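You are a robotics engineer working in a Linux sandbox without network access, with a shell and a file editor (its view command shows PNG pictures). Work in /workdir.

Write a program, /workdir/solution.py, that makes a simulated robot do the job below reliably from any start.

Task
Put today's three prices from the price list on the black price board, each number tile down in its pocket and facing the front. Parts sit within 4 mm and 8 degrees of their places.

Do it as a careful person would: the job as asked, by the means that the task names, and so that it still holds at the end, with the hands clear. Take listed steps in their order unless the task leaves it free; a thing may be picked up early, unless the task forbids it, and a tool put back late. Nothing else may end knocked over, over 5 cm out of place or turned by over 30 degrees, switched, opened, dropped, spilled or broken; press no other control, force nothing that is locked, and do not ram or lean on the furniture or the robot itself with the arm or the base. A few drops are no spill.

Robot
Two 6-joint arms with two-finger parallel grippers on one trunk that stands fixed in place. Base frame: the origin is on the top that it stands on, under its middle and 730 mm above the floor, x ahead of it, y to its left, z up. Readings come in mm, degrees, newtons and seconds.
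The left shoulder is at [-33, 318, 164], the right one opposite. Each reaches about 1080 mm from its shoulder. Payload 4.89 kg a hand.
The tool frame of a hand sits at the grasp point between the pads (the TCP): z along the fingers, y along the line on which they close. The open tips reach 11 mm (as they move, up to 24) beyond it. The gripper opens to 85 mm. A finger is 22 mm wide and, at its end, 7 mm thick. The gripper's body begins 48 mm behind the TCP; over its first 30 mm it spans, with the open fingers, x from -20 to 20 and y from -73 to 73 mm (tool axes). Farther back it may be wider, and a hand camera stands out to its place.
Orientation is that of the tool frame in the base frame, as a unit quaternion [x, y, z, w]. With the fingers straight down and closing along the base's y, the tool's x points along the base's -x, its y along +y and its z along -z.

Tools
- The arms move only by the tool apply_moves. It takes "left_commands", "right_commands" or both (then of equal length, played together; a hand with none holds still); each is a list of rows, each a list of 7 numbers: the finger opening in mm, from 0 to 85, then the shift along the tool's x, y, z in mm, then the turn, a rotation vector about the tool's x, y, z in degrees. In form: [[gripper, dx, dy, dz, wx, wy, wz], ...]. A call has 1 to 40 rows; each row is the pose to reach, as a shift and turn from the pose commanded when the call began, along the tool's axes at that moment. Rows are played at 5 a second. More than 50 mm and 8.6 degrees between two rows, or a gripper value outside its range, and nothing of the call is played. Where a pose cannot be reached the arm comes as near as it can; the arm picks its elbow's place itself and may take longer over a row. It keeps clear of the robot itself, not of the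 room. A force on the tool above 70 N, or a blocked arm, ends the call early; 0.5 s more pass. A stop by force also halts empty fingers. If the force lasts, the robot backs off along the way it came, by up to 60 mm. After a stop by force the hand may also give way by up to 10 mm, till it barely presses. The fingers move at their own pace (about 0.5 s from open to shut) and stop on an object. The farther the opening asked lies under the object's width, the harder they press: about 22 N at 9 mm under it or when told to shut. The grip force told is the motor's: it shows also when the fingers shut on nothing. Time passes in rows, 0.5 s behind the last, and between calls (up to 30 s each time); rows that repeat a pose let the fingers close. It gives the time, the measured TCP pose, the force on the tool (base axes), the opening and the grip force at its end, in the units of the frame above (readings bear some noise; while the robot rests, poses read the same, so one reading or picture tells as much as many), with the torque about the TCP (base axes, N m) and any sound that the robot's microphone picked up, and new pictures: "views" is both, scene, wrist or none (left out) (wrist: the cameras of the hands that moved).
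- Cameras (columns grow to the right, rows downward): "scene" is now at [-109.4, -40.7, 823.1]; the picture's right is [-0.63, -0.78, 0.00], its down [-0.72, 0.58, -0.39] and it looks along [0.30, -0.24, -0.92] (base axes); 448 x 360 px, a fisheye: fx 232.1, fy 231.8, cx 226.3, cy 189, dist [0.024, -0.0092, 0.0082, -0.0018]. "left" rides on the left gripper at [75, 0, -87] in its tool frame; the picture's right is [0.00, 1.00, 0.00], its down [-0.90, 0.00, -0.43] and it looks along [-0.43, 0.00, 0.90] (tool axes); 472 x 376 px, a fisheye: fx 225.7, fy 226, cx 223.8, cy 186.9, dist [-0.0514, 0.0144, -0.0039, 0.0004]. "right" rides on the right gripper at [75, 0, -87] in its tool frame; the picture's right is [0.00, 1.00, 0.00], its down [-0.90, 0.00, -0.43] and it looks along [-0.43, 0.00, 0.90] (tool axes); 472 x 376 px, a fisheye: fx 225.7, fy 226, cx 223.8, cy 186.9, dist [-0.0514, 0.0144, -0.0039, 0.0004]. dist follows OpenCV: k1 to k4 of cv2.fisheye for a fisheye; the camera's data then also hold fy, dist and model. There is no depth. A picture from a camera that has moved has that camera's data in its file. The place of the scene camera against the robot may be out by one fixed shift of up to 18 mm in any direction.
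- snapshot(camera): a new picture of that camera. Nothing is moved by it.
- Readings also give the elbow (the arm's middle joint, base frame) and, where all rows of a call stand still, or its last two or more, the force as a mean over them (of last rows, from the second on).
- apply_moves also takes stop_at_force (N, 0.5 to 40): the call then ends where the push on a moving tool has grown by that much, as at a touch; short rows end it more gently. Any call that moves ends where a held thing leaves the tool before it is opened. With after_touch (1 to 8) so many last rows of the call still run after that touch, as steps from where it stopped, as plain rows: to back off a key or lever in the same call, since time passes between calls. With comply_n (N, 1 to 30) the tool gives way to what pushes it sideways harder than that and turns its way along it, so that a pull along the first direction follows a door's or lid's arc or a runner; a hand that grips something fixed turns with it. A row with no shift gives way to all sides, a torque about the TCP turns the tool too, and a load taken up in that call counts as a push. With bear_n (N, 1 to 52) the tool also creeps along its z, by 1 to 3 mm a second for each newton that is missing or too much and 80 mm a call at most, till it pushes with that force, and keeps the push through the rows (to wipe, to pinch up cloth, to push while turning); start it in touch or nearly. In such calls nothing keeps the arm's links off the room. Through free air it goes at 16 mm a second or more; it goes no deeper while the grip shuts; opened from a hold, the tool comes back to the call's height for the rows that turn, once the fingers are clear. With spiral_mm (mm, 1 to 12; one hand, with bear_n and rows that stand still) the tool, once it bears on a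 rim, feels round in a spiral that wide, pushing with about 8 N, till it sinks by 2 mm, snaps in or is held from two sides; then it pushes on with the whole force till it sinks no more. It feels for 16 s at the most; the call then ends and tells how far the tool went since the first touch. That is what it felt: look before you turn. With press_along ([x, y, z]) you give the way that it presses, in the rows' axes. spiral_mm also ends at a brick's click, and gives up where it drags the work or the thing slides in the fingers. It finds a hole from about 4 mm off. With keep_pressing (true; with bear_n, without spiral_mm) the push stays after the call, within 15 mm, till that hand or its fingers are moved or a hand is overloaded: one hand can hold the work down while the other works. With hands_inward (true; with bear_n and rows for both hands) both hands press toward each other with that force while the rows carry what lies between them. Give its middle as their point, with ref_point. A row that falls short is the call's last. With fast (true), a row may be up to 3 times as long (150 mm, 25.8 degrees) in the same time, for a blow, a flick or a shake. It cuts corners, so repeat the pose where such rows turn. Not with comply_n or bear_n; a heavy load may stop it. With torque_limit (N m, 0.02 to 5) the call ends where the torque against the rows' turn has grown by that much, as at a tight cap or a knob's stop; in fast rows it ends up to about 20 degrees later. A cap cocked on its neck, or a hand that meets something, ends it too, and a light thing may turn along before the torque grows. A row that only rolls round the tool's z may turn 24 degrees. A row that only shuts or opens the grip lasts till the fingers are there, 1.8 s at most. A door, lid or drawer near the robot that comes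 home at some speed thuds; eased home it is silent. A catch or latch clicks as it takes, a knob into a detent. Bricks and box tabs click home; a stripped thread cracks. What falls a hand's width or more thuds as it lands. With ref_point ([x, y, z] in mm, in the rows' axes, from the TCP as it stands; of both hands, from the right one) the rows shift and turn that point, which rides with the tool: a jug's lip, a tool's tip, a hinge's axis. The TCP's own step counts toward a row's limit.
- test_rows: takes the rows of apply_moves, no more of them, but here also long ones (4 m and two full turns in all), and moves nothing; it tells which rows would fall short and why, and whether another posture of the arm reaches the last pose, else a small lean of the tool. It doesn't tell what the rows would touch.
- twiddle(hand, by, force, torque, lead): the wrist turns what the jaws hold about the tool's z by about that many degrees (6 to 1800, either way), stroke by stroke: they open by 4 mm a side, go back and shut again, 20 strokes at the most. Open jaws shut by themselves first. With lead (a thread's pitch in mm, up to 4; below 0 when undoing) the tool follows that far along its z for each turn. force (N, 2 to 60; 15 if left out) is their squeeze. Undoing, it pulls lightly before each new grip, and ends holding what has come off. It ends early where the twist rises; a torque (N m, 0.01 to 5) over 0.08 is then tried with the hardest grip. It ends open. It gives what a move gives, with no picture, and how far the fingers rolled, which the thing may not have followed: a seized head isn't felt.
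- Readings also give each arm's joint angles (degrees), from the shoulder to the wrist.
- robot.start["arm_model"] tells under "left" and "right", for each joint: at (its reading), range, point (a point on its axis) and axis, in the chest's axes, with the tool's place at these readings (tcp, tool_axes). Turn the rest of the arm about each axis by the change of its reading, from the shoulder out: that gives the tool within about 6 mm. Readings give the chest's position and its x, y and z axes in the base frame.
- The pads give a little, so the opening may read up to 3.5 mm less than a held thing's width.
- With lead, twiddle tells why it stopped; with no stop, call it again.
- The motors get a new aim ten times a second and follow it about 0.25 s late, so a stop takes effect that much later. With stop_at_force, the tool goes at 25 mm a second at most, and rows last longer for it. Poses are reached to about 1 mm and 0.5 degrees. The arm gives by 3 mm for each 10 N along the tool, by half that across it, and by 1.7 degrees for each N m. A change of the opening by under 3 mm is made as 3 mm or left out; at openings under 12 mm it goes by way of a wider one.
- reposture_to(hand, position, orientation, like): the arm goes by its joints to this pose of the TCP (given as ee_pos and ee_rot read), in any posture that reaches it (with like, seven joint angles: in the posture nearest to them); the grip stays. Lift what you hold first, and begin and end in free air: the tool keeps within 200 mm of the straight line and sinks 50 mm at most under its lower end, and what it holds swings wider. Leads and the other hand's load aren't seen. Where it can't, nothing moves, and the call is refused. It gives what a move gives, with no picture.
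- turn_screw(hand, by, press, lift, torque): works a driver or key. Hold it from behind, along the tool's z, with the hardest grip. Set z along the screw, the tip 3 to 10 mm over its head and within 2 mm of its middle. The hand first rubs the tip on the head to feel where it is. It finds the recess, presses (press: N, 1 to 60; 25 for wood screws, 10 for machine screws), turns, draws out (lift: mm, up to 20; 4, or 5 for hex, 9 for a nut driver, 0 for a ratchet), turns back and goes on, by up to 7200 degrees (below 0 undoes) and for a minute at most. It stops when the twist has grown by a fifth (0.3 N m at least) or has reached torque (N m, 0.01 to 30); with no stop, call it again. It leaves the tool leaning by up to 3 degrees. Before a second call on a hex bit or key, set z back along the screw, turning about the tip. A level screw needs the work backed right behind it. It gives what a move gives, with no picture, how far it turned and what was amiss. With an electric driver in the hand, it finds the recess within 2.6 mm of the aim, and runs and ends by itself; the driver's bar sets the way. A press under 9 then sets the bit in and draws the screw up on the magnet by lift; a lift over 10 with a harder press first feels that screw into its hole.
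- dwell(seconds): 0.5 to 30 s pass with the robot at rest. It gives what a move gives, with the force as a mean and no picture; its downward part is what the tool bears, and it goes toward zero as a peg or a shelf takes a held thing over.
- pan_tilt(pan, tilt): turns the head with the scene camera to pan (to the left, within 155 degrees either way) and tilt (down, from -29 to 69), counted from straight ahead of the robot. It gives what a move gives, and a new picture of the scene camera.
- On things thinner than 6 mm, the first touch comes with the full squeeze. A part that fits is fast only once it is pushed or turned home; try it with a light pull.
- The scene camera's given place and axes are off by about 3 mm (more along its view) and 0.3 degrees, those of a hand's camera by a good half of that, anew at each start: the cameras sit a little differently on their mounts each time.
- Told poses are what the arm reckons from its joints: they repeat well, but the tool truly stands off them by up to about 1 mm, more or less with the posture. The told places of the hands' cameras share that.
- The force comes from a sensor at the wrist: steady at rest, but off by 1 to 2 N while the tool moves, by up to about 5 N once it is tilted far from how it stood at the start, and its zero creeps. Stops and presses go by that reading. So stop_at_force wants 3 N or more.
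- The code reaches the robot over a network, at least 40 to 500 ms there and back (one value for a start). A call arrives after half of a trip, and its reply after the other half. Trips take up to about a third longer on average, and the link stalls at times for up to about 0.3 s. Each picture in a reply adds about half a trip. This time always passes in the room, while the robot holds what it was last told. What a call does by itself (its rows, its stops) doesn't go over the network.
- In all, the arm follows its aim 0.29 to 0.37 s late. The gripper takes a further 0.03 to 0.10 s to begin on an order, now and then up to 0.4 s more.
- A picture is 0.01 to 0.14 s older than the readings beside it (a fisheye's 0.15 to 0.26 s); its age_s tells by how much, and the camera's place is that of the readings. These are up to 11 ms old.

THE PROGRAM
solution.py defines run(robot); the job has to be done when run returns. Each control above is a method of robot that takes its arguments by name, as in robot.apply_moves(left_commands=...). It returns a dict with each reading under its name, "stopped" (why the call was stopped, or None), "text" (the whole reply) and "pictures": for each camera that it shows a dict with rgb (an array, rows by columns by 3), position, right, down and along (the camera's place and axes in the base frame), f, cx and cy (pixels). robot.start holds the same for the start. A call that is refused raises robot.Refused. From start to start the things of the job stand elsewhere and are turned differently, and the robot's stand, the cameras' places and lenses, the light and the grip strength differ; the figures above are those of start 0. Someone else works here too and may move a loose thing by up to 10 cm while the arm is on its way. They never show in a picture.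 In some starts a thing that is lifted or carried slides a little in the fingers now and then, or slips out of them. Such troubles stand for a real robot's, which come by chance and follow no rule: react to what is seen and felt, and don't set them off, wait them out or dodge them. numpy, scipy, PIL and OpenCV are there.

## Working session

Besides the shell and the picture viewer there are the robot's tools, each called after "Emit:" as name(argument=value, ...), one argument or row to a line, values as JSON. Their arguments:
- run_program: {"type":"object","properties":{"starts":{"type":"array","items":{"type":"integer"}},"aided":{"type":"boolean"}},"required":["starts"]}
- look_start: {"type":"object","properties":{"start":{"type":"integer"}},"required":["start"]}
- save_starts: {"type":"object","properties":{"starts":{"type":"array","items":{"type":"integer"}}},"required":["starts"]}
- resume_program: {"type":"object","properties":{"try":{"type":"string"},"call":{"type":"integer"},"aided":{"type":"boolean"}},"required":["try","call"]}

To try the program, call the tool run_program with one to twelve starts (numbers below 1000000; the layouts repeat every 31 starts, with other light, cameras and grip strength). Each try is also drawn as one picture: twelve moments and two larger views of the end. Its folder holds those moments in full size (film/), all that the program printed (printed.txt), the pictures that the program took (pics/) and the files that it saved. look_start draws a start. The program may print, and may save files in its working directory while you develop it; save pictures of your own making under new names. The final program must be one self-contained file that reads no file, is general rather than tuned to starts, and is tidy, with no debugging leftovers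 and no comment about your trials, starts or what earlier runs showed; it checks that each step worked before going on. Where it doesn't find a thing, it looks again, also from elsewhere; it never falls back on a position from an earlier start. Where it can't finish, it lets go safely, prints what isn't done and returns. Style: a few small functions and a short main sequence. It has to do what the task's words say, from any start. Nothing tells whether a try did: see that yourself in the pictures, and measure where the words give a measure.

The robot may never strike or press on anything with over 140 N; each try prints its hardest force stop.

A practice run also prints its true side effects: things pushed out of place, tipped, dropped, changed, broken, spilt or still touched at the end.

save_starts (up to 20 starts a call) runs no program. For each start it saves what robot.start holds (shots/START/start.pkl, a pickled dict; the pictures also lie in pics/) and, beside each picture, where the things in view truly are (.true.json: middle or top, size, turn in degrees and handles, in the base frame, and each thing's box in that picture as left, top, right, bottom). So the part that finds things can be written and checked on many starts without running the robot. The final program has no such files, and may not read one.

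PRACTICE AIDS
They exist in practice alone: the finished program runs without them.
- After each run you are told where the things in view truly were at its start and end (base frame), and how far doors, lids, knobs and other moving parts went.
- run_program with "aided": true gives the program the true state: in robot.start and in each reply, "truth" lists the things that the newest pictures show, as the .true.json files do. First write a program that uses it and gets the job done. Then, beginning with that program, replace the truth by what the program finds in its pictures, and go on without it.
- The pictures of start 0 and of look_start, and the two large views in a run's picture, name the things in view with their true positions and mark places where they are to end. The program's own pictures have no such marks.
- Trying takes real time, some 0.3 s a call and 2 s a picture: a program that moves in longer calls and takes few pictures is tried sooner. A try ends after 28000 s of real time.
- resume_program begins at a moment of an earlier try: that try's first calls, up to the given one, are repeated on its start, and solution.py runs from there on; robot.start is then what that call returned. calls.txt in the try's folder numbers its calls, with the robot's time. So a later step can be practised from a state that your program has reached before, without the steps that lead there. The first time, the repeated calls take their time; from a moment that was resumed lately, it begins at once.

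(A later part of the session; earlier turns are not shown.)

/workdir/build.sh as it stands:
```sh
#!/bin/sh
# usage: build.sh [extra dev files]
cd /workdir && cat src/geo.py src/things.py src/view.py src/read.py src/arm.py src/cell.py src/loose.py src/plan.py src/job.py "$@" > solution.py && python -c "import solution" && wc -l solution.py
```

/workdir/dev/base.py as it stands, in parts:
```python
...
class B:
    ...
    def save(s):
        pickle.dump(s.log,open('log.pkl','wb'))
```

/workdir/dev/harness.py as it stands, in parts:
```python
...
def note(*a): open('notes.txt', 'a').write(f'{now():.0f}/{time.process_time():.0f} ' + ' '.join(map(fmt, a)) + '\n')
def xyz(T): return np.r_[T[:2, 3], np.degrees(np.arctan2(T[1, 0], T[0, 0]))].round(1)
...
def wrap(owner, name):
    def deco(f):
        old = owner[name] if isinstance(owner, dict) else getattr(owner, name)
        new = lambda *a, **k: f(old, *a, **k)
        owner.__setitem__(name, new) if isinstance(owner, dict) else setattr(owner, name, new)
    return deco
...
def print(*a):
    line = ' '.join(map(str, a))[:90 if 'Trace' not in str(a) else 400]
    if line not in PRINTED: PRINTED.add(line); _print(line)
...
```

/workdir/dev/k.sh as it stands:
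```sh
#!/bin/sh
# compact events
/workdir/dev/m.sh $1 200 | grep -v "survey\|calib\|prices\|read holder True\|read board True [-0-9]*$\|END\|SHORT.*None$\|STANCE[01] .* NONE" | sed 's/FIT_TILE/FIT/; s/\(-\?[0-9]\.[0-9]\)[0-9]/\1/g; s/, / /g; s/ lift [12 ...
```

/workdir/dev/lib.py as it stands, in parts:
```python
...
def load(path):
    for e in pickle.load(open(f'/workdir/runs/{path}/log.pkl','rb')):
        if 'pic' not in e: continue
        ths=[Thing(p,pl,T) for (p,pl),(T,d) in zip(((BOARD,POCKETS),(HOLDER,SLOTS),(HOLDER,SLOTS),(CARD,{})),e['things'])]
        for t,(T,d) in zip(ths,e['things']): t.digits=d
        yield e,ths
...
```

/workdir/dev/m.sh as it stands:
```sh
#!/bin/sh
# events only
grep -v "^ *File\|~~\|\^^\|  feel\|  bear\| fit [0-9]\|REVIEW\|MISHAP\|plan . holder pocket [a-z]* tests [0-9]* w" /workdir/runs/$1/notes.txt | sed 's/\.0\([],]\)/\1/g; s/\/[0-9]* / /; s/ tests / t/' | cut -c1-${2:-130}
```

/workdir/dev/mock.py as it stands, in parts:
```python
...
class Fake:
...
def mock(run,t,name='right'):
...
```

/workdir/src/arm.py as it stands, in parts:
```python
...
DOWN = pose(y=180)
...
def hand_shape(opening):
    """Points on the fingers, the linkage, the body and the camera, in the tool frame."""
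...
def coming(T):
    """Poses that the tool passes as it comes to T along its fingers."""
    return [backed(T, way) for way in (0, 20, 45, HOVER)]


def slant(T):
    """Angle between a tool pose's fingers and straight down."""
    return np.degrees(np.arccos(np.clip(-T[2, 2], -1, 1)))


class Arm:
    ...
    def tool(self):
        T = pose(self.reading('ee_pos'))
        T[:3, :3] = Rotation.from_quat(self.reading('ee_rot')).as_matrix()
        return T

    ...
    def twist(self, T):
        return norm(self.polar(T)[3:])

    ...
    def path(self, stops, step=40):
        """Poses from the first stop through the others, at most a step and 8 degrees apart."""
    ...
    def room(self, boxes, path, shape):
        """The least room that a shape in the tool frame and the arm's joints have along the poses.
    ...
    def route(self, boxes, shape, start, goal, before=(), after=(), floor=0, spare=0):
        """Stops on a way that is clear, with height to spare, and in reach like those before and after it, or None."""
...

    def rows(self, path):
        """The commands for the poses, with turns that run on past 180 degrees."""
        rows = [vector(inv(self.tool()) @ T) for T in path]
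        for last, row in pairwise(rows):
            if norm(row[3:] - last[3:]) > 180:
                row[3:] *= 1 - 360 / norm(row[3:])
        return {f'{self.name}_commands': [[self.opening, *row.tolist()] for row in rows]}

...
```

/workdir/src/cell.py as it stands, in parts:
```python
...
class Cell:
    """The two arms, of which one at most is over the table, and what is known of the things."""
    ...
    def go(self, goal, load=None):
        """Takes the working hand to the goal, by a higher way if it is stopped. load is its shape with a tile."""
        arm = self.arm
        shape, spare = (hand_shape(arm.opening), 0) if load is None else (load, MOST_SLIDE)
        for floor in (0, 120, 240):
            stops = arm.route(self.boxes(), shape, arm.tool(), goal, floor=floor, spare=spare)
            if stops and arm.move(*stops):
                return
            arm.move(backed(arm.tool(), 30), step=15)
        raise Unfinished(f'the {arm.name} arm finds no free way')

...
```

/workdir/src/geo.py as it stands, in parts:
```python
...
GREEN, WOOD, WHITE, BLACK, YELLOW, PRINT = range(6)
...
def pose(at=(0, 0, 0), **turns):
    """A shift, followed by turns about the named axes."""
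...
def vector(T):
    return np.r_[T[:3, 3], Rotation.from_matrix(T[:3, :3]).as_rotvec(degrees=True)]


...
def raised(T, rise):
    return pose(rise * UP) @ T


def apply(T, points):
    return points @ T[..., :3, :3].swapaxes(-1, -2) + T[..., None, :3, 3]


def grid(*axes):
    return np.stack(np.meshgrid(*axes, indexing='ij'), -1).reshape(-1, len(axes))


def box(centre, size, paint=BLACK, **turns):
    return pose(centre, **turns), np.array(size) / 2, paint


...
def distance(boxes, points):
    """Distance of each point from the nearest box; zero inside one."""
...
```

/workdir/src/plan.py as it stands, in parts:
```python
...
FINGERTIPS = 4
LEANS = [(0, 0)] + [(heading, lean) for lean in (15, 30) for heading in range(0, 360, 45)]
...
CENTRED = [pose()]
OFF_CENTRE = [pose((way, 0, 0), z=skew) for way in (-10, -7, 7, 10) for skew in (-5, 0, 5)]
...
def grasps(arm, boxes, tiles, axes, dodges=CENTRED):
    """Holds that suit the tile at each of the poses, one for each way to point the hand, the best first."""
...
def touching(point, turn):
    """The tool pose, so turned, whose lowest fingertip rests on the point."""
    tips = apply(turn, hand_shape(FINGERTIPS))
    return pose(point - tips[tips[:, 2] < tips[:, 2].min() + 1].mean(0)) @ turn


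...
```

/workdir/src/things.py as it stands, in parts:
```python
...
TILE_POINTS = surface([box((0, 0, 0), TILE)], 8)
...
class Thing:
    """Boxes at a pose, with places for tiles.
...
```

Emit:
run_program(
  starts=[376,374,351,352,353,354,355,356,357,358,359,360],
  aided=true,
)

```text
start 376: the program ran to its end; ended at 1212 s after 706 calls; force stops 0; side effects: none; picture: runs/033_start376/film.png
truly, at the start (base frame, mm): number two tile middle [270.0, 136.0, 32.0], turned -72.0 degrees; number four tile middle [218.0, 118.0, 32.0], turned -72.0 degrees; number five tile middle [303.0, -314.0, 32.0], turned -83.0 degrees; number zero tile middle [308.0, 195.0, 32.0], turned -72.0 degrees; number one tile middle [256.0, 178.0, 32.0], turned -72.0 degrees; number nine tile middle [194.0, -327.0, 32.0], turned -83.0 degrees; number zero tile middle [322.0, 153.0, 32.0], turned -72.0 degrees; number zero tile middle [336.0, 110.0, 32.0], turned -72.0 degrees; number eight tile middle [259.0, -410.0, 32.0], turned -83.0 degrees; number seven tile middle [254.0, -365.0, 32.0], turned -83.0 degrees; number five tile middle [308.0, -358.0, 32.0], turned -83.0 degrees; price list middle [464.0, -193.0, 133.0], turned -88.0 degrees; number three tile middle [284.0, 93.0, 32.0], turned -72.0 degrees
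truly, at the end (base frame, mm): number two tile middle [237.0, -128.0, 105.0], turned -90.0 degrees; number four tile middle [237.0, -168.0, 105.0], turned -90.0 degrees; number five tile middle [237.0, -208.0, 105.0], turned -90.0 degrees; number zero tile middle [237.0, -248.0, 105.0], turned -90.0 degrees; number one tile middle [187.0, -128.0, 69.0], turned -90.0 degrees; number nine tile middle [187.0, -168.0, 69.0], turned -90.0 degrees; number zero tile middle [187.0, -208.0, 69.0], turned -90.0 degrees; number zero tile middle [187.0, -248.0, 69.0], turned -90.0 degrees; number eight tile middle [137.0, -168.0, 33.0], turned -90.0 degrees; number seven tile middle [137.0, -208.0, 33.0], turned -90.0 degrees; number five tile middle [137.0, -248.0, 33.0], turned -90.0 degrees
end 1211 1719

start 374: the program ran to its end; ended at 1899 s after 1022 calls; force stops 0; side effects: none; picture: runs/033_start374/film.png
truly, at the start (base frame, mm): number two tile middle [269.0, 45.0, 32.0], turned -128.0 degrees; number four tile middle [225.0, 78.0, 32.0], turned -128.0 degrees; number five tile middle [382.0, -510.0, 32.0], turned -120.0 degrees; number zero tile middle [340.0, 47.0, 32.0], turned -128.0 degrees; number one tile middle [296.0, 80.0, 32.0], turned -128.0 degrees; number nine tile middle [287.0, -455.0, 32.0], turned -120.0 degrees; number zero tile middle [312.0, 11.0, 32.0], turned -128.0 degrees; number zero tile middle [285.0, -25.0, 32.0], turned -128.0 degrees; number eight tile middle [290.0, -560.0, 32.0], turned -120.0 degrees; number seven tile middle [312.0, -521.0, 32.0], turned -120.0 degrees; number five tile middle [360.0, -549.0, 32.0], turned -120.0 degrees; price list middle [592.0, -277.0, 133.0], turned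 -94.0 degrees; number three tile middle [241.0, 9.0, 32.0], turned -128.0 degrees; tile holder middle [269.0, 45.0, 9.0], turned -128.0 degrees; number three tile middle [253.0, 114.0, 32.0], turned -128.0 degrees
truly, at the end (base frame, mm): number two tile middle [337.0, -229.0, 105.0], turned -91.0 degrees; number four tile middle [337.0, -268.0, 105.0], turned -91.0 degrees; number five tile middle [337.0, -309.0, 105.0], turned -90.0 degrees; number zero tile middle [337.0, -349.0, 105.0], turned -90.0 degrees; number one tile middle [287.0, -229.0, 69.0], turned -90.0 degrees; number nine tile middle [287.0, -269.0, 69.0], turned -90.0 degrees; number zero tile middle [287.0, -309.0, 69.0], turned -89.0 degrees; number zero tile middle [287.0, -349.0, 69.0], turned -90.0 degrees; number eight tile middle [237.0, -268.0, 33.0], turned -90.0 degrees; number seven tile middle [237.0, -309.0, 33.0], turned -90.0 degrees; number five tile middle [237.0, -348.0, 33.0], turned -90.0 degrees; mill rotor middle [420.0, 535.0, 66.0], turned -90.0 degrees
end 1899 2427

start 351: the program ran to its end; ended at 2260 s after 1563 calls; force stops 0; side effects: none; picture: runs/033_start351/film.png
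truly, at the start (base frame, mm): number two tile middle [227.0, 73.0, 32.0], turned -98.0 degrees; number four tile middle [172.0, 80.0, 32.0], turned -98.0 degrees; number five tile middle [299.0, -466.0, 32.0], turned -79.0 degrees; number zero tile middle [287.0, 110.0, 32.0], turned -98.0 degrees; number one tile middle [233.0, 117.0, 32.0], turned -98.0 degrees; number nine tile middle [191.0, -486.0, 32.0], turned -79.0 degrees; number zero tile middle [281.0, 65.0, 32.0], turned -98.0 degrees; number zero tile middle [275.0, 20.0, 32.0], turned -98.0 degrees; number eight tile middle [262.0, -564.0, 32.0], turned -79.0 degrees; number seven tile middle [254.0, -520.0, 32.0], turned -79.0 degrees; number five tile middle [308.0, -510.0, 32.0], turned -79.0 degrees; price list middle [503.0, -122.0, 133.0], turned -88.0 degrees; number three tile middle [220.0, 28.0, 32.0], turned -98.0 degrees; tile holder middle [227.0, 73.0, 9.0], turned -98.0 degrees; number three tile middle [178.0, 125.0, 32.0], turned -98.0 degrees
truly, at the end (base frame, mm): number two tile middle [337.0, -228.0, 105.0], turned -90.0 degrees; number four tile middle [337.0, -268.0, 105.0], turned -90.0 degrees; number five tile middle [337.0, -308.0, 105.0], turned -90.0 degrees; number zero tile middle [337.0, -348.0, 105.0], turned -90.0 degrees; number one tile middle [287.0, -228.0, 69.0], turned -90.0 degrees; number nine tile middle [287.0, -268.0, 69.0], turned -89.0 degrees; number zero tile middle [287.0, -308.0, 69.0], turned -90.0 degrees; number zero tile middle [287.0, -348.0, 69.0], turned -90.0 degrees; number eight tile middle [237.0, -268.0, 33.0], turned -90.0 degrees; number five tile middle [237.0, -348.0, 33.0], turned -89.0 degrees; mill rotor middle [420.0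, 535.0, 66.0], turned -90.0 degrees
Setback: there is no tile with a 7
The prices are not all set: these pockets (row from the front, place from the right) are n
end 2260 3046

start 352: the program ran to its end; ended at 2321 s after 1863 calls; force stops 0; side effects: none; picture: runs/033_start352/film.png
truly, at the start (base frame, mm): number five tile middle [266.0, -299.0, 32.0], turned -64.0 degrees; number zero tile middle [146.0, 254.0, 32.0], turned -99.0 degrees; number nine tile middle [167.0, -348.0, 32.0], turned -64.0 degrees; number zero tile middle [139.0, 210.0, 32.0], turned -99.0 degrees; number zero tile middle [132.0, 165.0, 32.0], turned -99.0 degrees; number eight tile middle [256.0, -404.0, 32.0], turned -64.0 degrees; number seven tile middle [236.0, -364.0, 32.0], turned -64.0 degrees; number five tile middle [286.0, -340.0, 32.0], turned -64.0 degrees; price list middle [383.0, 2.0, 133.0], turned -79.0 degrees; number six tile middle [306.0, -380.0, 32.0], turned -64.0 degrees; number six tile middle [217.0, -323.0, 32.0], turned -64.0 degrees; tile holder middle [236.0, -364.0, 9.0], turned -64.0 degrees
truly, at the end (base frame, mm): number two tile middle [187.0, -78.0, 105.0], turned -90.0 degrees; number four tile middle [187.0, -118.0, 105.0], turned -90.0 degrees; number five tile middle [187.0, -158.0, 105.0], turned -90.0 degrees; number zero tile middle [187.0, -198.0, 105.0], turned -89.0 degrees; number one tile middle [137.0, -78.0, 69.0], turned -89.0 degrees; number nine tile middle [137.0, -118.0, 69.0], turned -91.0 degrees; number zero tile middle [137.0, -158.0, 69.0], turned -90.0 degrees; number zero tile middle [137.0, -198.0, 69.0], turned -90.0 degrees; number eight tile middle [87.0, -118.0, 33.0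], turned -90.0 degrees; number seven tile middle [87.0, -158.0, 33.0], turned -90.0 degrees; number five tile middle [87.0, -198.0, 33.0], turned -90.0 degrees
end 2320 3191

start 353: the program ran to its end; ended at 1283 s after 791 calls; force stops 0; side effects: none; picture: runs/033_start353/film.png
truly, at the start (base frame, mm): number two tile middle [304.0, 50.0, 32.0], turned -123.0 degrees; number four tile middle [258.0, 80.0, 32.0], turned -123.0 degrees; number five tile middle [433.0, -471.0, 32.0], turned -84.0 degrees; number zero tile middle [375.0, 59.0, 32.0], turned -123.0 degrees; number one tile middle [328.0, 88.0, 32.0], turned -123.0 degrees; number nine tile middle [324.0, -483.0, 32.0], turned -84.0 degrees; number zero tile middle [350.0, 21.0, 32.0], turned -123.0 degrees; number zero tile middle [326.0, -17.0, 32.0], turned -123.0 degrees; number eight tile middle [389.0, -567.0, 32.0], turned -84.0 degrees; number seven tile middle [384.0, -522.0, 32.0], turned -84.0 degrees; number five tile middle [438.0, -516.0, 32.0], turned -84.0 degrees; price list middle [579.0, -174.0, 133.0], turned -94.0 degrees; number three tile middle [280.0, 13.0, 32.0], turned -123.0 degrees; tile holder middle [304.0, 50.0, 9.0], turned -123.0 degrees; number three tile middle [282.0, 118.0, 32.0], turned -123.0 degrees
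truly, at the end (base frame, mm): number two tile middle [336.0, -229.0, 105.0], turned -90.0 degrees; number four tile middle [337.0, -269.0, 105.0], turned -90.0 degrees; number five tile middle [337.0, -309.0, 105.0], turned -90.0 degrees; number zero tile middle [337.0, -348.0, 105.0], turned -90.0 degrees; number one tile middle [287.0, -228.0, 69.0], turned -90.0 degrees; number nine tile middle [287.0, -268.0, 69.0], turned -90.0 degrees; number zero tile middle [287.0, -309.0, 69.0], turned -90.0 degrees; number zero tile middle [287.0, -348.0, 69.0], turned -90.0 degrees; number eight tile middle [237.0, -268.0, 33.0], turned -90.0 degrees; number seven tile middle [237.0, -308.0, 33.0], turned -90.0 degrees; number five tile middle [237.0, -348.0, 33.0], turned -90.0 degrees; mill rotor middle [420.0, 535.0, 66.0], turned -90.0 degrees
end 1283 1930

start 354: the program ran to its end; ended at 1061 s after 669 calls; force stops 0; side effects: none; picture: runs/033_start354/film.png
truly, at the start (base frame, mm): number two tile middle [312.0, 75.0, 32.0], turned -112.0 degrees; number four tile middle [261.0, 95.0, 32.0], turned -112.0 degrees; number five tile middle [364.0, -416.0, 32.0], turned -118.0 degrees; number zero tile middle [380.0, 96.0, 32.0], turned -112.0 degrees; number one tile middle [329.0, 117.0, 32.0], turned -112.0 degrees; number nine tile middle [266.0, -365.0, 32.0], turned -118.0 degrees; number zero tile middle [363.0, 54.0, 32.0], turned -112.0 degrees; number zero tile middle [346.0, 12.0, 32.0], turned -112.0 degrees; number eight tile middle [274.0, -470.0, 32.0], turned -118.0 degrees; number seven tile middle [294.0, -431.0, 32.0], turned -118.0 degrees; number five tile middle [343.0, -456.0, 32.0], turned -118.0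 degrees; price list middle [547.0, -115.0, 133.0], turned -93.0 degrees; number three tile middle [295.0, 33.0, 32.0], turned -112.0 degrees; tile holder middle [312.0, 75.0, 9.0], turned -112.0 degrees; number three tile middle [278.0, 137.0, 32.0], turned -112.0 degrees
truly, at the end (base frame, mm): number two tile middle [287.0, -178.0, 105.0], turned -90.0 degrees; number four tile middle [287.0, -218.0, 105.0], turned -90.0 degrees; number five tile middle [287.0, -258.0, 105.0], turned -90.0 degrees; number zero tile middle [287.0, -298.0, 105.0], turned -90.0 degrees; number one tile middle [237.0, -178.0, 69.0], turned -90.0 degrees; number nine tile middle [237.0, -218.0, 69.0], turned -90.0 degrees; number zero tile middle [237.0, -258.0, 69.0], turned -90.0 degrees; number zero tile middle [237.0, -298.0, 69.0], turned -90.0 degrees; number eight tile middle [187.0, -218.0, 33.0], turned -90.0 degrees; number seven tile middle [187.0, -258.0, 33.0], turned -90.0 degrees; number five tile middle [187.0, -298.0, 33.0], turned -90.0 degrees
end 1061 1587

start 355: the program ran to its end; ended at 929 s after 642 calls; force stops 0; side effects: none; picture: runs/033_start355/film.png
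truly, at the start (base frame, mm): number two tile middle [325.0, 138.0, 32.0], turned -90.0 degrees; number four tile middle [270.0, 137.0, 32.0], turned -90.0 degrees; number five tile middle [322.0, -334.0, 32.0], turned -68.0 degrees; number zero tile middle [380.0, 183.0, 32.0], turned -90.0 degrees; number one tile middle [325.0, 183.0, 32.0], turned -90.0 degrees; number nine tile middle [220.0, -375.0, 32.0], turned -68.0 degrees; number zero tile middle [380.0, 138.0, 32.0], turned -90.0 degrees; number zero tile middle [380.0, 93.0, 32.0], turned -90.0 degrees; number eight tile middle [304.0, -438.0, 32.0], turned -68.0 degrees; number seven tile middle [288.0, -396.0, 32.0], turned -68.0 degrees; number five tile middle [339.0, -376.0, 32.0], turned -68.0 degrees; price list middle [538.0, -88.0, 133.0], turned -92.0 degrees; number three tile middle [325.0, 93.0, 32.0], turned -90.0 degrees; tile holder middle [325.0, 138.0, 9.0], turned -90.0 degrees
truly, at the end (base frame, mm): number two tile middle [337.0, -128.0, 105.0], turned -90.0 degrees; number four tile middle [337.0, -168.0, 105.0], turned -90.0 degrees; number five tile middle [337.0, -208.0, 105.0], turned -90.0 degrees; number zero tile middle [337.0, -248.0, 105.0], turned -90.0 degrees; number one tile middle [287.0, -128.0, 69.0], turned -90.0 degrees; number nine tile middle [287.0, -168.0, 69.0], turned -90.0 degrees; number zero tile middle [287.0, -208.0, 69.0], turned -90.0 degrees; number zero tile middle [287.0, -248.0, 69.0], turned -90.0 degrees; number eight tile middle [237.0, -168.0, 33.0], turned -90.0 degrees; number seven tile middle [237.0, -208.0, 33.0], turned -90.0 degrees; number five tile middle [237.0, -248.0, 33.0], turned -90.0 degrees
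end 929 1478

start 356: the program ran to its end; ended at 1133 s after 2316 calls; force stops 0; side effects: none; picture: runs/033_start356/film.png
truly, at the start (base frame, mm): number two tile middle [393.0, 170.0, 32.0], turned -98.0 degrees; number four tile middle [338.0, 177.0, 32.0], turned -98.0 degrees; number five tile middle [311.0, -371.0, 32.0], turned -121.0 degrees; number zero tile middle [453.0, 207.0, 32.0], turned -98.0 degrees; number one tile middle [399.0, 214.0, 32.0], turned -98.0 degrees; number nine tile middle [217.0, -315.0, 32.0], turned -121.0 degrees; number zero tile middle [447.0, 162.0, 32.0], turned -98.0 degrees; number zero tile middle [441.0, 118.0, 32.0], turned -98.0 degrees; number eight tile middle [217.0, -420.0, 32.0], turned -121.0 degrees; number seven tile middle [241.0, -382.0, 32.0], turned -121.0 degrees; number five tile middle [288.0, -410.0, 32.0], turned -121.0 degrees; number three tile middle [387.0, 125.0, 32.0], turned -98.0 degrees; tile holder middle [393.0, 170.0, 9.0], turned -98.0 degrees; number three tile middle [344.0, 222.0, 32.0], turned -98.0 degrees; price list middle [527.0, -200.0, 133.0], turned -86.0 degrees
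truly, at the end (base frame, mm): number two tile middle [393.0, 170.0, 32.0], turned -98.0 degrees; number four tile middle [338.0, 177.0, 32.0], turned -98.0 degrees; number five tile middle [311.0, -371.0, 32.0], turned -121.0 degrees; number zero tile middle [453.0, 207.0, 32.0], turned -98.0 degrees; number one tile middle [399.0, 214.0, 32.0], turned -98.0 degrees; number nine tile middle [217.0, -315.0, 32.0], turned -121.0 degrees; number zero tile middle [447.0, 162.0, 32.0], turned -98.0 degrees; number zero tile middle [441.0, 118.0, 32.0], turned -98.0 degrees; number eight tile middle [217.0, -420.0, 32.0], turned -121.0 degrees; number seven tile middle [225.0, 120.0, 16.0], turned 0.0 degrees; number five tile middle [288.0, -410.0, 32.0], turned -121.0 degrees; number three tile middle [344.0, 222.0, 32.0], turned -98.0 degrees; number three tile middle [387.0, 125.0, 32.0], turned -98.0 degrees; tile holder middle [393.0, 170.0, 9.0], turned -98.0 degrees
Setback: the right arm finds no free way
Setback: there is no tile with a 7
Setback: the right hand cannot see the pockets
The prices are not all set: these pockets (row from the front, place from the right) are n
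end 1133 3162

start 357: the program ran to its end; ended at 1187 s after 617 calls; force stops 0; side effects: none; picture: runs/033_start357/film.png
truly, at the start (base frame, mm): number two tile middle [355.0, 164.0, 32.0], turned -79.0 degrees; number four tile middle [301.0, 153.0, 32.0], turned -79.0 degrees; number five tile middle [398.0, -362.0, 32.0], turned -105.0 degrees; number zero tile middle [400.0, 219.0, 32.0], turned -79.0 degrees; number one tile middle [346.0, 208.0, 32.0], turned -79.0 degrees; number nine tile middle [292.0, -333.0, 32.0], turned -105.0 degrees; number zero tile middle [409.0, 175.0, 32.0], turned -79.0 degrees; number zero tile middle [418.0, 130.0, 32.0], turned -79.0 degrees; number eight tile middle [322.0, -434.0, 32.0], turned -105.0 degrees; number seven tile middle [334.0, -391.0, 32.0], turned -105.0 degrees; number five tile middle [387.0, -405.0, 32.0], turned -105.0 degrees; price list middle [569.0, -54.0, 133.0], turned -86.0 degrees; number six tile middle [375.0, -449.0, 32.0], turned -105.0 degrees; number six tile middle [345.0, -347.0, 32.0], turned -105.0 degrees; number three tile middle [364.0, 120.0, 32.0], turned -79.0 degrees; tile holder middle [334.0, -391.0, 9.0], turned -105.0 degrees
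truly, at the end (base frame, mm): number two tile middle [337.0, -128.0, 105.0], turned -90.0 degrees; number four tile middle [337.0, -168.0, 105.0], turned -90.0 degrees; number five tile middle [337.0, -208.0, 105.0], turned -90.0 degrees; number zero tile middle [337.0, -248.0, 105.0], turned -90.0 degrees; number one tile middle [287.0, -128.0, 69.0], turned -90.0 degrees; number nine tile middle [287.0, -168.0, 69.0], turned -90.0 degrees; number zero tile middle [287.0, -208.0, 69.0], turned -90.0 degrees; number zero tile middle [287.0, -248.0, 69.0], turned -90.0 degrees; number eight tile middle [237.0, -168.0, 33.0], turned -90.0 degrees; number seven tile middle [237.0, -208.0, 33.0], turned -90.0 degrees; number five tile middle [237.0, -248.0, 33.0], turned -90.0 degrees
end 1187 1735

start 358: the program ran to its end; ended at 1204 s after 775 calls; force stops 0; side effects: none; picture: runs/033_start358/film.png
truly, at the start (base frame, mm): number two tile middle [278.0, 73.0, 32.0], turned -56.0 degrees; number four tile middle [233.0, 42.0, 32.0], turned -56.0 degrees; number five tile middle [340.0, -470.0, 32.0], turned -99.0 degrees; number zero tile middle [299.0, 141.0, 32.0], turned -56.0 degrees; number one tile middle [253.0, 110.0, 32.0], turned -56.0 degrees; number nine tile middle [231.0, -453.0, 32.0], turned -99.0 degrees; number zero tile middle [324.0, 104.0, 32.0], turned -56.0 degrees; number zero tile middle [349.0, 66.0, 32.0], turned -56.0 degrees; number eight tile middle [272.0, -551.0, 32.0], turned -99.0 degrees; number seven tile middle [279.0, -506.0, 32.0], turned -99.0 degrees; number five tile middle [333.0, -515.0, 32.0], turned -99.0 degrees; number three tile middle [304.0, 36.0, 32.0], turned -56.0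 degrees; tile holder middle [278.0, 73.0, 9.0], turned -56.0 degrees; number three tile middle [208.0, 80.0, 32.0], turned -56.0 degrees; price list middle [615.0, -251.0, 133.0], turned -89.0 degrees
truly, at the end (base frame, mm): number two tile middle [337.0, -228.0, 105.0], turned -90.0 degrees; number four tile middle [337.0, -268.0, 105.0], turned -90.0 degrees; number five tile middle [337.0, -308.0, 105.0], turned -90.0 degrees; number zero tile middle [337.0, -348.0, 105.0], turned -90.0 degrees; number one tile middle [287.0, -228.0, 69.0], turned -90.0 degrees; number nine tile middle [287.0, -268.0, 69.0], turned -90.0 degrees; number zero tile middle [287.0, -308.0, 69.0], turned -91.0 degrees; number zero tile middle [287.0, -348.0, 69.0], turned -90.0 degrees; number eight tile middle [237.0, -268.0, 33.0], turned -90.0 degrees; number seven tile middle [237.0, -308.0, 33.0], turned -90.0 degrees; number five tile middle [237.0, -348.0, 33.0], turned -90.0 degrees; mill rotor middle [420.0, 535.0, 66.0], turned -90.0 degrees
end 1204 1788

start 359: the program ran to its end; ended at 935 s after 550 calls; force stops 0; side effects: none; picture: runs/033_start359/film.png
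truly, at the start (base frame, mm): number two tile middle [327.0, 108.0, 32.0], turned -119.0 degrees; number four tile middle [279.0, 135.0, 32.0], turned -119.0 degrees; number five tile middle [435.0, -434.0, 32.0], turned -103.0 degrees; number zero tile middle [397.0, 120.0, 32.0], turned -119.0 degrees; number one tile middle [349.0, 147.0, 32.0], turned -119.0 degrees; number nine tile middle [328.0, -408.0, 32.0], turned -103.0 degrees; number zero tile middle [375.0, 81.0, 32.0], turned -119.0 degrees; number zero tile middle [353.0, 42.0, 32.0], turned -119.0 degrees; number eight tile middle [360.0, -509.0, 32.0], turned -103.0 degrees; number seven tile middle [371.0, -465.0, 32.0], turned -103.0 degrees; number five tile middle [424.0, -478.0, 32.0], turned -103.0 degrees; number three tile middle [305.0, 69.0, 32.0], turned -119.0 degrees; tile holder middle [327.0, 108.0, 9.0], turned -119.0 degrees; number three tile middle [301.0, 174.0, 32.0], turned -119.0 degrees; price list middle [601.0, -276.0, 133.0], turned -87.0 degrees
truly, at the end (base frame, mm): number two tile middle [337.0, -178.0, 105.0], turned -90.0 degrees; number four tile middle [337.0, -218.0, 105.0], turned -90.0 degrees; number five tile middle [337.0, -258.0, 105.0], turned -90.0 degrees; number zero tile middle [337.0, -298.0, 105.0], turned -90.0 degrees; number one tile middle [287.0, -178.0, 69.0], turned -90.0 degrees; number nine tile middle [287.0, -218.0, 69.0], turned -90.0 degrees; number zero tile middle [287.0, -258.0, 69.0], turned -90.0 degrees; number zero tile middle [287.0, -298.0, 69.0], turned -91.0 degrees; number eight tile middle [237.0, -218.0, 33.0], turned -90.0 degrees; number seven tile middle [237.0, -258.0, 33.0], turned -90.0 degrees; number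 five tile middle [237.0, -298.0, 33.0], turned -90.0 degrees
end 935 1498

start 360: the program ran to its end; ended at 799 s after 605 calls; force stops 0; side effects: none; picture: runs/033_start360/film.png
truly, at the start (base frame, mm): number two tile middle [109.0, 211.0, 32.0], turned -123.0 degrees; number four tile middle [63.0, 241.0, 32.0], turned -123.0 degrees; number five tile middle [281.0, -269.0, 32.0], turned -79.0 degrees; number zero tile middle [179.0, 218.0, 32.0], turned -123.0 degrees; number one tile middle [133.0, 248.0, 32.0], turned -123.0 degrees; number nine tile middle [173.0, -290.0, 32.0], turned -79.0 degrees; number zero tile middle [155.0, 180.0, 32.0], turned -123.0 degrees; number zero tile middle [130.0, 143.0, 32.0], turned -123.0 degrees; number eight tile middle [245.0, -368.0, 32.0], turned -79.0 degrees; number seven tile middle [236.0, -324.0, 32.0], turned -79.0 degrees; number five tile middle [290.0, -313.0, 32.0], turned -79.0 degrees; price list middle [388.0, 6.0, 133.0], turned -76.0 degrees; number six tile middle [299.0, -357.0, 32.0], turned -79.0 degrees
truly, at the end (base frame, mm): number two tile middle [187.0, -79.0, 105.0], turned -90.0 degrees; number four tile middle [187.0, -119.0, 105.0], turned -90.0 degrees; number five tile middle [187.0, -158.0, 105.0], turned -90.0 degrees; number zero tile middle [187.0, -198.0, 105.0], turned -90.0 degrees; number one tile middle [137.0, -79.0, 69.0], turned -90.0 degrees; number nine tile middle [137.0, -118.0, 69.0], turned -90.0 degrees; number zero tile middle [137.0, -158.0, 69.0], turned -90.0 degrees; number zero tile middle [137.0, -198.0, 69.0], turned -90.0 degrees; number eight tile middle [87.0, -118.0, 33.0], turned -90.0 degrees; number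 seven tile middle [87.0, -158.0, 33.0], turned -90.0 degrees; number five tile middle [87.0, -198.0, 33.0], turned -90.0 degrees
end 799 1371
```

```bash
cd /workdir; grep -v "fit \|TRUE\|STANCE[01] .*NONE" runs/033_start356/notes.txt | cut -c1-190 | sed -n 7,26p; echo; dev/k.sh 033_start351 150 | grep -v "NEW_WHITE None" | sed 's/  TRUE/ T/' | head -24
```

```text
114/24 prices 24501900875
114/25 plan 7 holder pocket right tests 7 w 5.0 slant 15 area 561 lift 1 to [236.0, -208.0, 33.0]
125/26   feel [-0.1, -0.15, 0.02] 29.6 None
138/26 MISHAP [237.0, -202.0, 92.0]
148/31 REVIEW [[236.5, -248.3, 0.1], [392.2, 169.7, -7.8], [239.7, -382.6, -30.7], [506.6, -205.6, 3.0]]
148/31 NEW_WHITE None
180/42 FIT_TILE 26 5 [237.0, -202.0, 37.0] [246.0, -206.0, 24.0] [1.0, 0.0, 0.0] 631
180/42   turned [-1.0, -0.0, -0.0] 7
215/44 plan 7 tile STANCE1 left tests 20 w 50.0 slant 45 area 21 lift 1 to [90.0, -210.0, 16.0]
227/44   feel [-0.62, 0.2, 0.15] 75.6 None
244/44   feel [0.14, -0.54, 11.54] 50.0 stopped in row 31 (l
282/52 FIT_TILE 31 5 [90.0, -210.0, 15.0] [89.0, -209.0, 16.0] [0.0, 1.0, 0.0] 501
282/52   turned [0.0, -1.0, -0.0] 7
308/54 plan 7 tile STANCE1 right tests 9 w 5.0 slant 15 area 365 lift 1 to [195.0, 105.0, 16.0]
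318/54   feel [0.21, -0.51, -0.08] 30.0 None
334/54   feel [0.21, 0.61, 12.02] 4.8 stopped in row 31 (r
359/62 FIT_TILE 36 5 [195.0, 105.0, 15.0] [194.0, 105.0, 16.0] [0.0, 1.0, 0.0] 483
359/62   turned [0.0, -1.0, -0.0] 7
359/62 plan 7 tile STANCE0 right tests 3 w 5.0 slant 45 area 475 lift 1 to [225.0, 210.0, 25.0]
376/62   feel [-0.7, -0.45, 0.43] 30.0 None


121 7 holder pocket right t38 NONE
121 7 holder STANCE0 right t7 w 5.0 slant 15 [345 -660 25]
175 FIT 23 5 [345 -660 15] [345 -659 25] [0 0 1] 688 T {('seven' 345 -659 25 -45 0)}  turned [-0 -0 1] 7
175 7 tile pocket right t11 w 5.0 slant 15 [238 -309 33]
208 DROP right [238 -303 195]
218 NEW_WHITE [200 -295 3]
250 FIT 29 5 [200 -295 15] [194 -293 2] [1 0 0] 1424 T {('seven' 193 -292 3 -119 90)}  turned [1 0 0] None
304 None tile STANCE2 left t53 w 32.0 slant 0 [75 -210 2]
374 FIT 34 5 [75 -210 15] [76 -210 2] [1 0 0] 1452 T {('seven' 75 -210 3 -135 90)}  turned [1 0 -0] None
394 None tile STANCE0 left t12 w 32.0 slant 45 [150 -270 25]
464 FIT 39 5 [150 -270 15] [150 -271 25] [0 0 1] 388 T {('seven' 150 -271 25 180 180)}  turned [-0 0 -1] 7
497 7 tile STANCE1 right t5 w 5.0 slant 45 [480 -630 16]
518 DROP right [456 -468 195]
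557 FIT 45 5 [463 -494 15] [392 -318 20] [0.1 0.9 0.2] 209 T {('seven' 392 -318 16 109 90)}
580 FIT 50 5 [392 -318 15] [391 -318 16] [0 1 0] 127 T {('seven' 392 -318 16 109 90)}  turned [0 -1 -0] None
649 None tile STANCE2 left t2 NONE
666 DRAG [391 -318 16] False
744 None tile! STANCE2 left t2 NONE
758 None holder STANCE0 right t37 w 5.0 slant 45 [315 -720 25]
816 FIT 56 5 [315 -720 15] [314 -732 25] [0 0 1] 622 T {('nine' 315 -731 25 -90 0)}  turned [-0 0 1] 9
833 SETBACK there is no tile with a 7
873 5 holder pocket right t43 NONE
873 5 holder STANCE0 right t3 w 5.0 slant 0 [480 -540 25]
```

```bash
cd /workdir; grep -v "fit \|STANCE[01] .*NONE" runs/033_start356/notes.txt | awk -F/ '$1>=376' | cut -c1-230 | head -12; grep -v "fit \|TRUE\|STANCE[01] .*NONE" runs/033_start356/notes.txt | sed -n 1,6p | cut -c1-200;  awk '$2>374 && $2<440 && $4!="test_rows"' runs/033_start356/calls.txt | tr '\n' '|'; grep -c . runs/033_start356/calls.txt; ls runs/033_start356/film
```

```text
376/62   feel [-0.7, -0.45, 0.43] 30.0 None
393/62   feel [0.3, 0.4, 13.33] 4.8 stopped in row 30 (r
428/69 FIT_TILE 41 5 [225.0, 210.0, 15.0] [225.0, 210.0, 25.0] [0.0, 0.0, 1.0] 533
428/69   TRUE {('seven', 225.0, 210.0, 25.0, 45.0, 0)}
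428/69   turned [-0.0, -0.0, 1.0] 7
428/70 plan 7 tile pocket left tests 3 w 5.0 slant 0 area 550 lift 1 to [236.0, -208.0, 33.0]
444/71   feel [0.1, 0.09, 0.31] 30.0 None
452/71 MISHAP [268.0, -40.0, 194.0]
457/76 REVIEW [[236.5, -248.3, 0.1], [392.2, 169.7, -7.8], [239.7, -382.6, -30.7], [506.6, -205.6, 3.0]]
457/76 NEW_WHITE [100.0, 70.0, 3.0]
481/85 FIT_TILE 47 5 [100.0, 70.0, 15.0] [93.0, 73.0, 2.0] [1.0, 0.0, 0.0] 1144
481/85   TRUE {('seven', 95.0, 74.0, 3.0, -77.0, 90)}
12/10 survey [[247.7, -236.8, 0.2], [405.2, 181.0, -9.7], [250.5, -370.6, -30.2], [514.1, -189.5, 1.9]]
43/16 calib left [-0.49, 0.45, -3.01] [236.2, -248.1, -0.1]
70/18 read holder True -4N321000
74/18 read holder True -43321000
102/23 calib right [-1.79, 0.27, -0.59] [236.5, -248.3, 0.1]
110/24 read holder True --9876655
257 376.4 s apply_moves|258 378.1 s apply_moves|259 380.4 s apply_moves|261 381.8 s apply_moves|262 385.3 s apply_moves|263 386.7 s apply_moves|264 393.3 s apply_moves|265 394.8 s apply_moves|266 396.9 s apply_moves|268 401.9 s apply_moves|269 404.2 s apply_moves|270 408.9 s apply_moves|271 410.3 s apply_moves|273 414.5 s apply_moves|274 414.6 s snapshot|276 418.3 s apply_moves|277 418.7 s snapshot|279 423.2 s apply_moves|280 423.3 s snapshot|282 425.8 s apply_moves|283 425.9 s snapshot|285 428.4 s apply_moves|286 428.5 s snapshot|291 439.8 s apply_moves|2316
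00_0s.png
01_35s.png
02_83s.png
03_129s.png
04_180s.png
05_261s.png
06_415s.png
07_568s.png
08_741s.png
09_865s.png
10_1010s.png
11_1133s.png
```

```bash
cd /workdir; grep -v "fit \|TRUE\|STANCE[01] .*NONE" runs/033_start356/notes.txt | awk -F/ '$1>=481' | cut -c1-230 | head -20; python - <<'E'
from PIL import Image
ims=[Image.open(f'/workdir/runs/033_start356/film/{n}') for n in ('08_741s.png','11_1133s.png')]
o=Image.new('RGB',(ims[0].width*2,ims[0].height))
for k,i in enumerate(ims): o.paste(i,(k*i.width,0))
o.thumbnail((1000,500)); o.save('/workdir/view/a356.png')
E
```

```text
481/85 FIT_TILE 47 5 [100.0, 70.0, 15.0] [93.0, 73.0, 2.0] [1.0, 0.0, 0.0] 1144
481/85   turned [-1.0, -0.0, 0.0] 7
481/86 plan 7 tile STANCE0 left tests 5 w 32.0 slant 45 area 21 lift 1 to [210.0, 135.0, 25.0]
500/86   feel [0.27, -0.47, -0.29] 56.8 None
518/86   feel [-0.11, 0.3, 11.71] 31.9 stopped in row 30 (l
537/94 FIT_TILE 52 5 [210.0, 135.0, 15.0] [192.0, 135.0, 2.0] [1.0, 0.0, 0.0] 1424
537/94   turned [1.0, 0.0, 0.0] None
537/95 plan None tile STANCE0 left tests 11 w 32.0 slant 45 area 21 lift 1 to [75.0, -210.0, 25.0]
555/95   feel [0.12, -0.72, -0.19] 56.8 None
563/95 DROP left [191.0, 19.0, 125.0]
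563/95 MISHAP [185.0, -1.0, 126.0]
567/101 REVIEW [[236.5, -248.3, 0.1], [392.2, 169.7, -7.8], [239.7, -382.6, -30.7], [506.6, -205.6, 3.0]]
567/101 NEW_WHITE [185.0, 20.0, 3.0]
592/108 FIT_TILE 58 5 [185.0, 20.0, 15.0] [183.0, 19.0, 2.0] [1.0, 0.0, 0.0] 1136
592/108   turned [1.0, 0.0, 0.0] None
613/109 plan None tile STANCE1 right tests 4 w 50.0 slant 45 area 21 lift 1 to [225.0, 120.0, 16.0]
624/109   feel [-0.17, -0.03, 0.45] 75.6 None
642/109   feel [-0.2, 0.65, 14.04] 50.0 stopped in row 30 (r
645/109   SHORT right [224.4, 190.4, 80.4, 101.1, -101.1, 41.9] [225.4, 184.7, 74.5, 101.1, -101.1, 41.9] 62.9 None
646/109   SHORT right [224.4, 190.4, 80.4, 101.1, -101.1, 41.9] [225.5, 184.6, 74.4, 101.1, -101.1, 41.9] 62.9 None
```

View /workdir/view/a356.png

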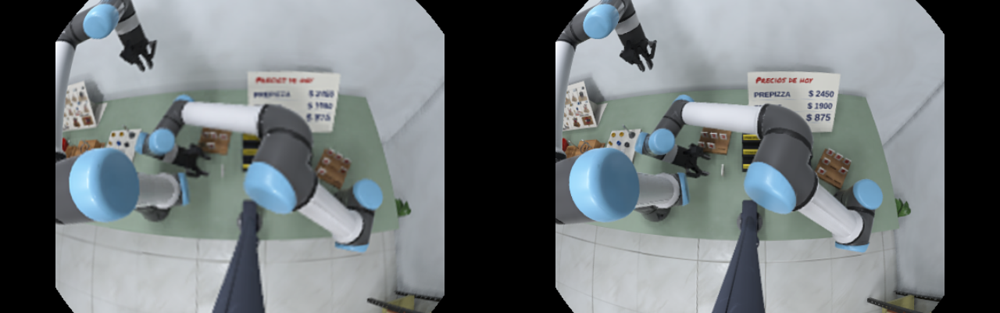

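```bash
cd /workdir; python - <<'E'
def sub(p,*pairs):
    s=open(p).read()
    for a,b in pairs:
        assert s.count(a)==1,(p,a)
        s=s.replace(a,b)
    open(p,'w').write(s)
sub('src/arm.py',
('''    def rows(self, path):''','''    def detour(self, boxes, shape, goal):
        """Stops on a way that begins with a step aside, or None."""
        start = self.tool()
        for shift in sorted(grid(*[(-120, -50, 0, 50, 120)] * 2, [40]), key=norm):
            aside = pose(shift) @ start
            if (self.room(boxes, self.path([start, aside], 15), shape) > 1
                    and (stops := self.route(boxes, shape, aside, goal, before=[aside]))):
                return [aside, *stops]
        return None

    def rows(self, path):'''))
sub('src/cell.py',
('''            stops = arm.route(self.boxes(), shape, arm.tool(), goal, floor=floor, spare=spare)
''','''            stops = (arm.route(self.boxes(), shape, arm.tool(), goal, floor=floor, spare=spare)
                     or arm.detour(self.boxes(), shape, goal))
'''))
E
cat >> dev/harness.py <<'E'
@wrap(Arm, 'detour')
def _(old, a, *p): r = old(a, *p); note('DETOUR', a.name, a.tool(), r and (r[0] - a.tool())[:3, 3]); return r
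E
cat dev/mock.py | head -30; cat > dev/w13.py <<'E'
exec(open('/workdir/dev/mock.py').read())
L=[x for x in load('033_start351') if x[0]['tag']=='ring' and 570<x[0]['t']<590]
e,ths=L[-1]; c=Cell(Fake()); c.things=ths; c.board=ths[0]; c.card=ths[3]; c.walls=[box((756,0,500),(100,3000,1000),WHITE)]
tile=Thing([],{0:pose()},e['T'],{0:None}); print(vector(tile.T).round(), [xyz(t.T) for t in ths], ths[0].digits)
boxes=c.boxes(); middle=tile.T[:3,3]; shape=hand_shape(FINGERTIPS)
outline = apply(raised(tile.T, 3), TILE_POINTS)
shifts = sorted((40 * pose(z=turn)[:3, 0] for turn in range(0, 360, 30)), key=lambda shift: -distance(boxes, np.r_[outline + shift / 2, outline + shift]).clip(0, 25).sum())
print(np.round(shifts[:6]).tolist())
for arm in c.arms[1:]:
  res=[]
  for heading,lean in LEANS:
    for roll in range(0,360,15):
        turn=pose(z=heading, y=lean) @ pose(z=roll) @ DOWN
        for k,at in enumerate(apply(tile.T,grid([0],[0],[0,-18,18]))):
            T=touching(np.r_[at[:2],32],turn); r=arm.room(boxes,coming(T),shape)
            if r>1: res.append((round(r,1),heading,lean,roll,k,round(arm.twist(T)),[round(arm.room(boxes,coming(pose(s)@T),shape)) for s in shifts[:6]]))
  print(len(res)); [print(x) for x in sorted(res,reverse=True)[:8]]
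  print([ (round(slant(tile.T@g.T)),g.width,g.area,round(arm.twist(tile.T@g.T))) for g in grasps(arm,boxes,[tile.T],range(3),OFF_CENTRE+CENTRED)])
E
OMP_NUM_THREADS=1 python dev/w13.py
```

```text
exec(open('/workdir/dev/lib.py').read())
class Fake:
    class Refused(Exception): pass
    def __init__(s): s.start=pickle.load(open('/workdir/shots/0/start.pkl','rb')); s.n=0
    def test_rows(s,**k): s.n+=1; return {'text':'ok'}
def mock(run,t,name='right'):
    L=[x for x in load(run)]
    e,ths=min(L,key=lambda x:abs(x[0]['t']-t))
    c=Cell(Fake()); c.things=ths; c.board,*c.holders,c.card=ths
    sc=min([x[0] for x in L if x[0]['tag']=='scene'],key=lambda x:abs(x['t']-t))
    c.scene=View(sc['pic'],False); c.walls=[wall_behind(c.scene)]
    c.arm=c.arms[name=='right']; c.use=lambda a: setattr(c,'arm',a)
    for a in c.arms: put(a,a.cartesian(400,0,300))
    return c
def put(a,T):
    a.reply=dict(a.reply); a.reply[a.name+'_ee_pos']=T[:3,3]; a.reply[a.name+'_ee_rot']=Rotation.from_matrix(T[:3,:3]).as_quat()
def add(c,v,d):
    t=Thing([],{0:pose()},poses([v])[0],{0:d}); c.things.append(t); return t
[ 391. -318.   16.   89.   14.   14.] [array([ 2.380e+02, -3.489e+02,  1.000e-01]), array([226.9,  72.1,  -7.9]), array([ 254.3, -520.6,   10.6]), array([ 480.6, -124.8,    0.5])] {}
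[[20.0, -35.0, 0.0], [-0.0, -40.0, 0.0], [0.0, 40.0, 0.0], [20.0, 35.0, 0.0], [35.0, -20.0, 0.0], [35.0, 20.0, 0.0]]
0
[]
```

```bash
cd /workdir; ./build.sh; awk 'length>120' solution.py; ./build.sh dev/harness.py dev/drop.py
```

```text
1361 solution.py
1502 solution.py
```

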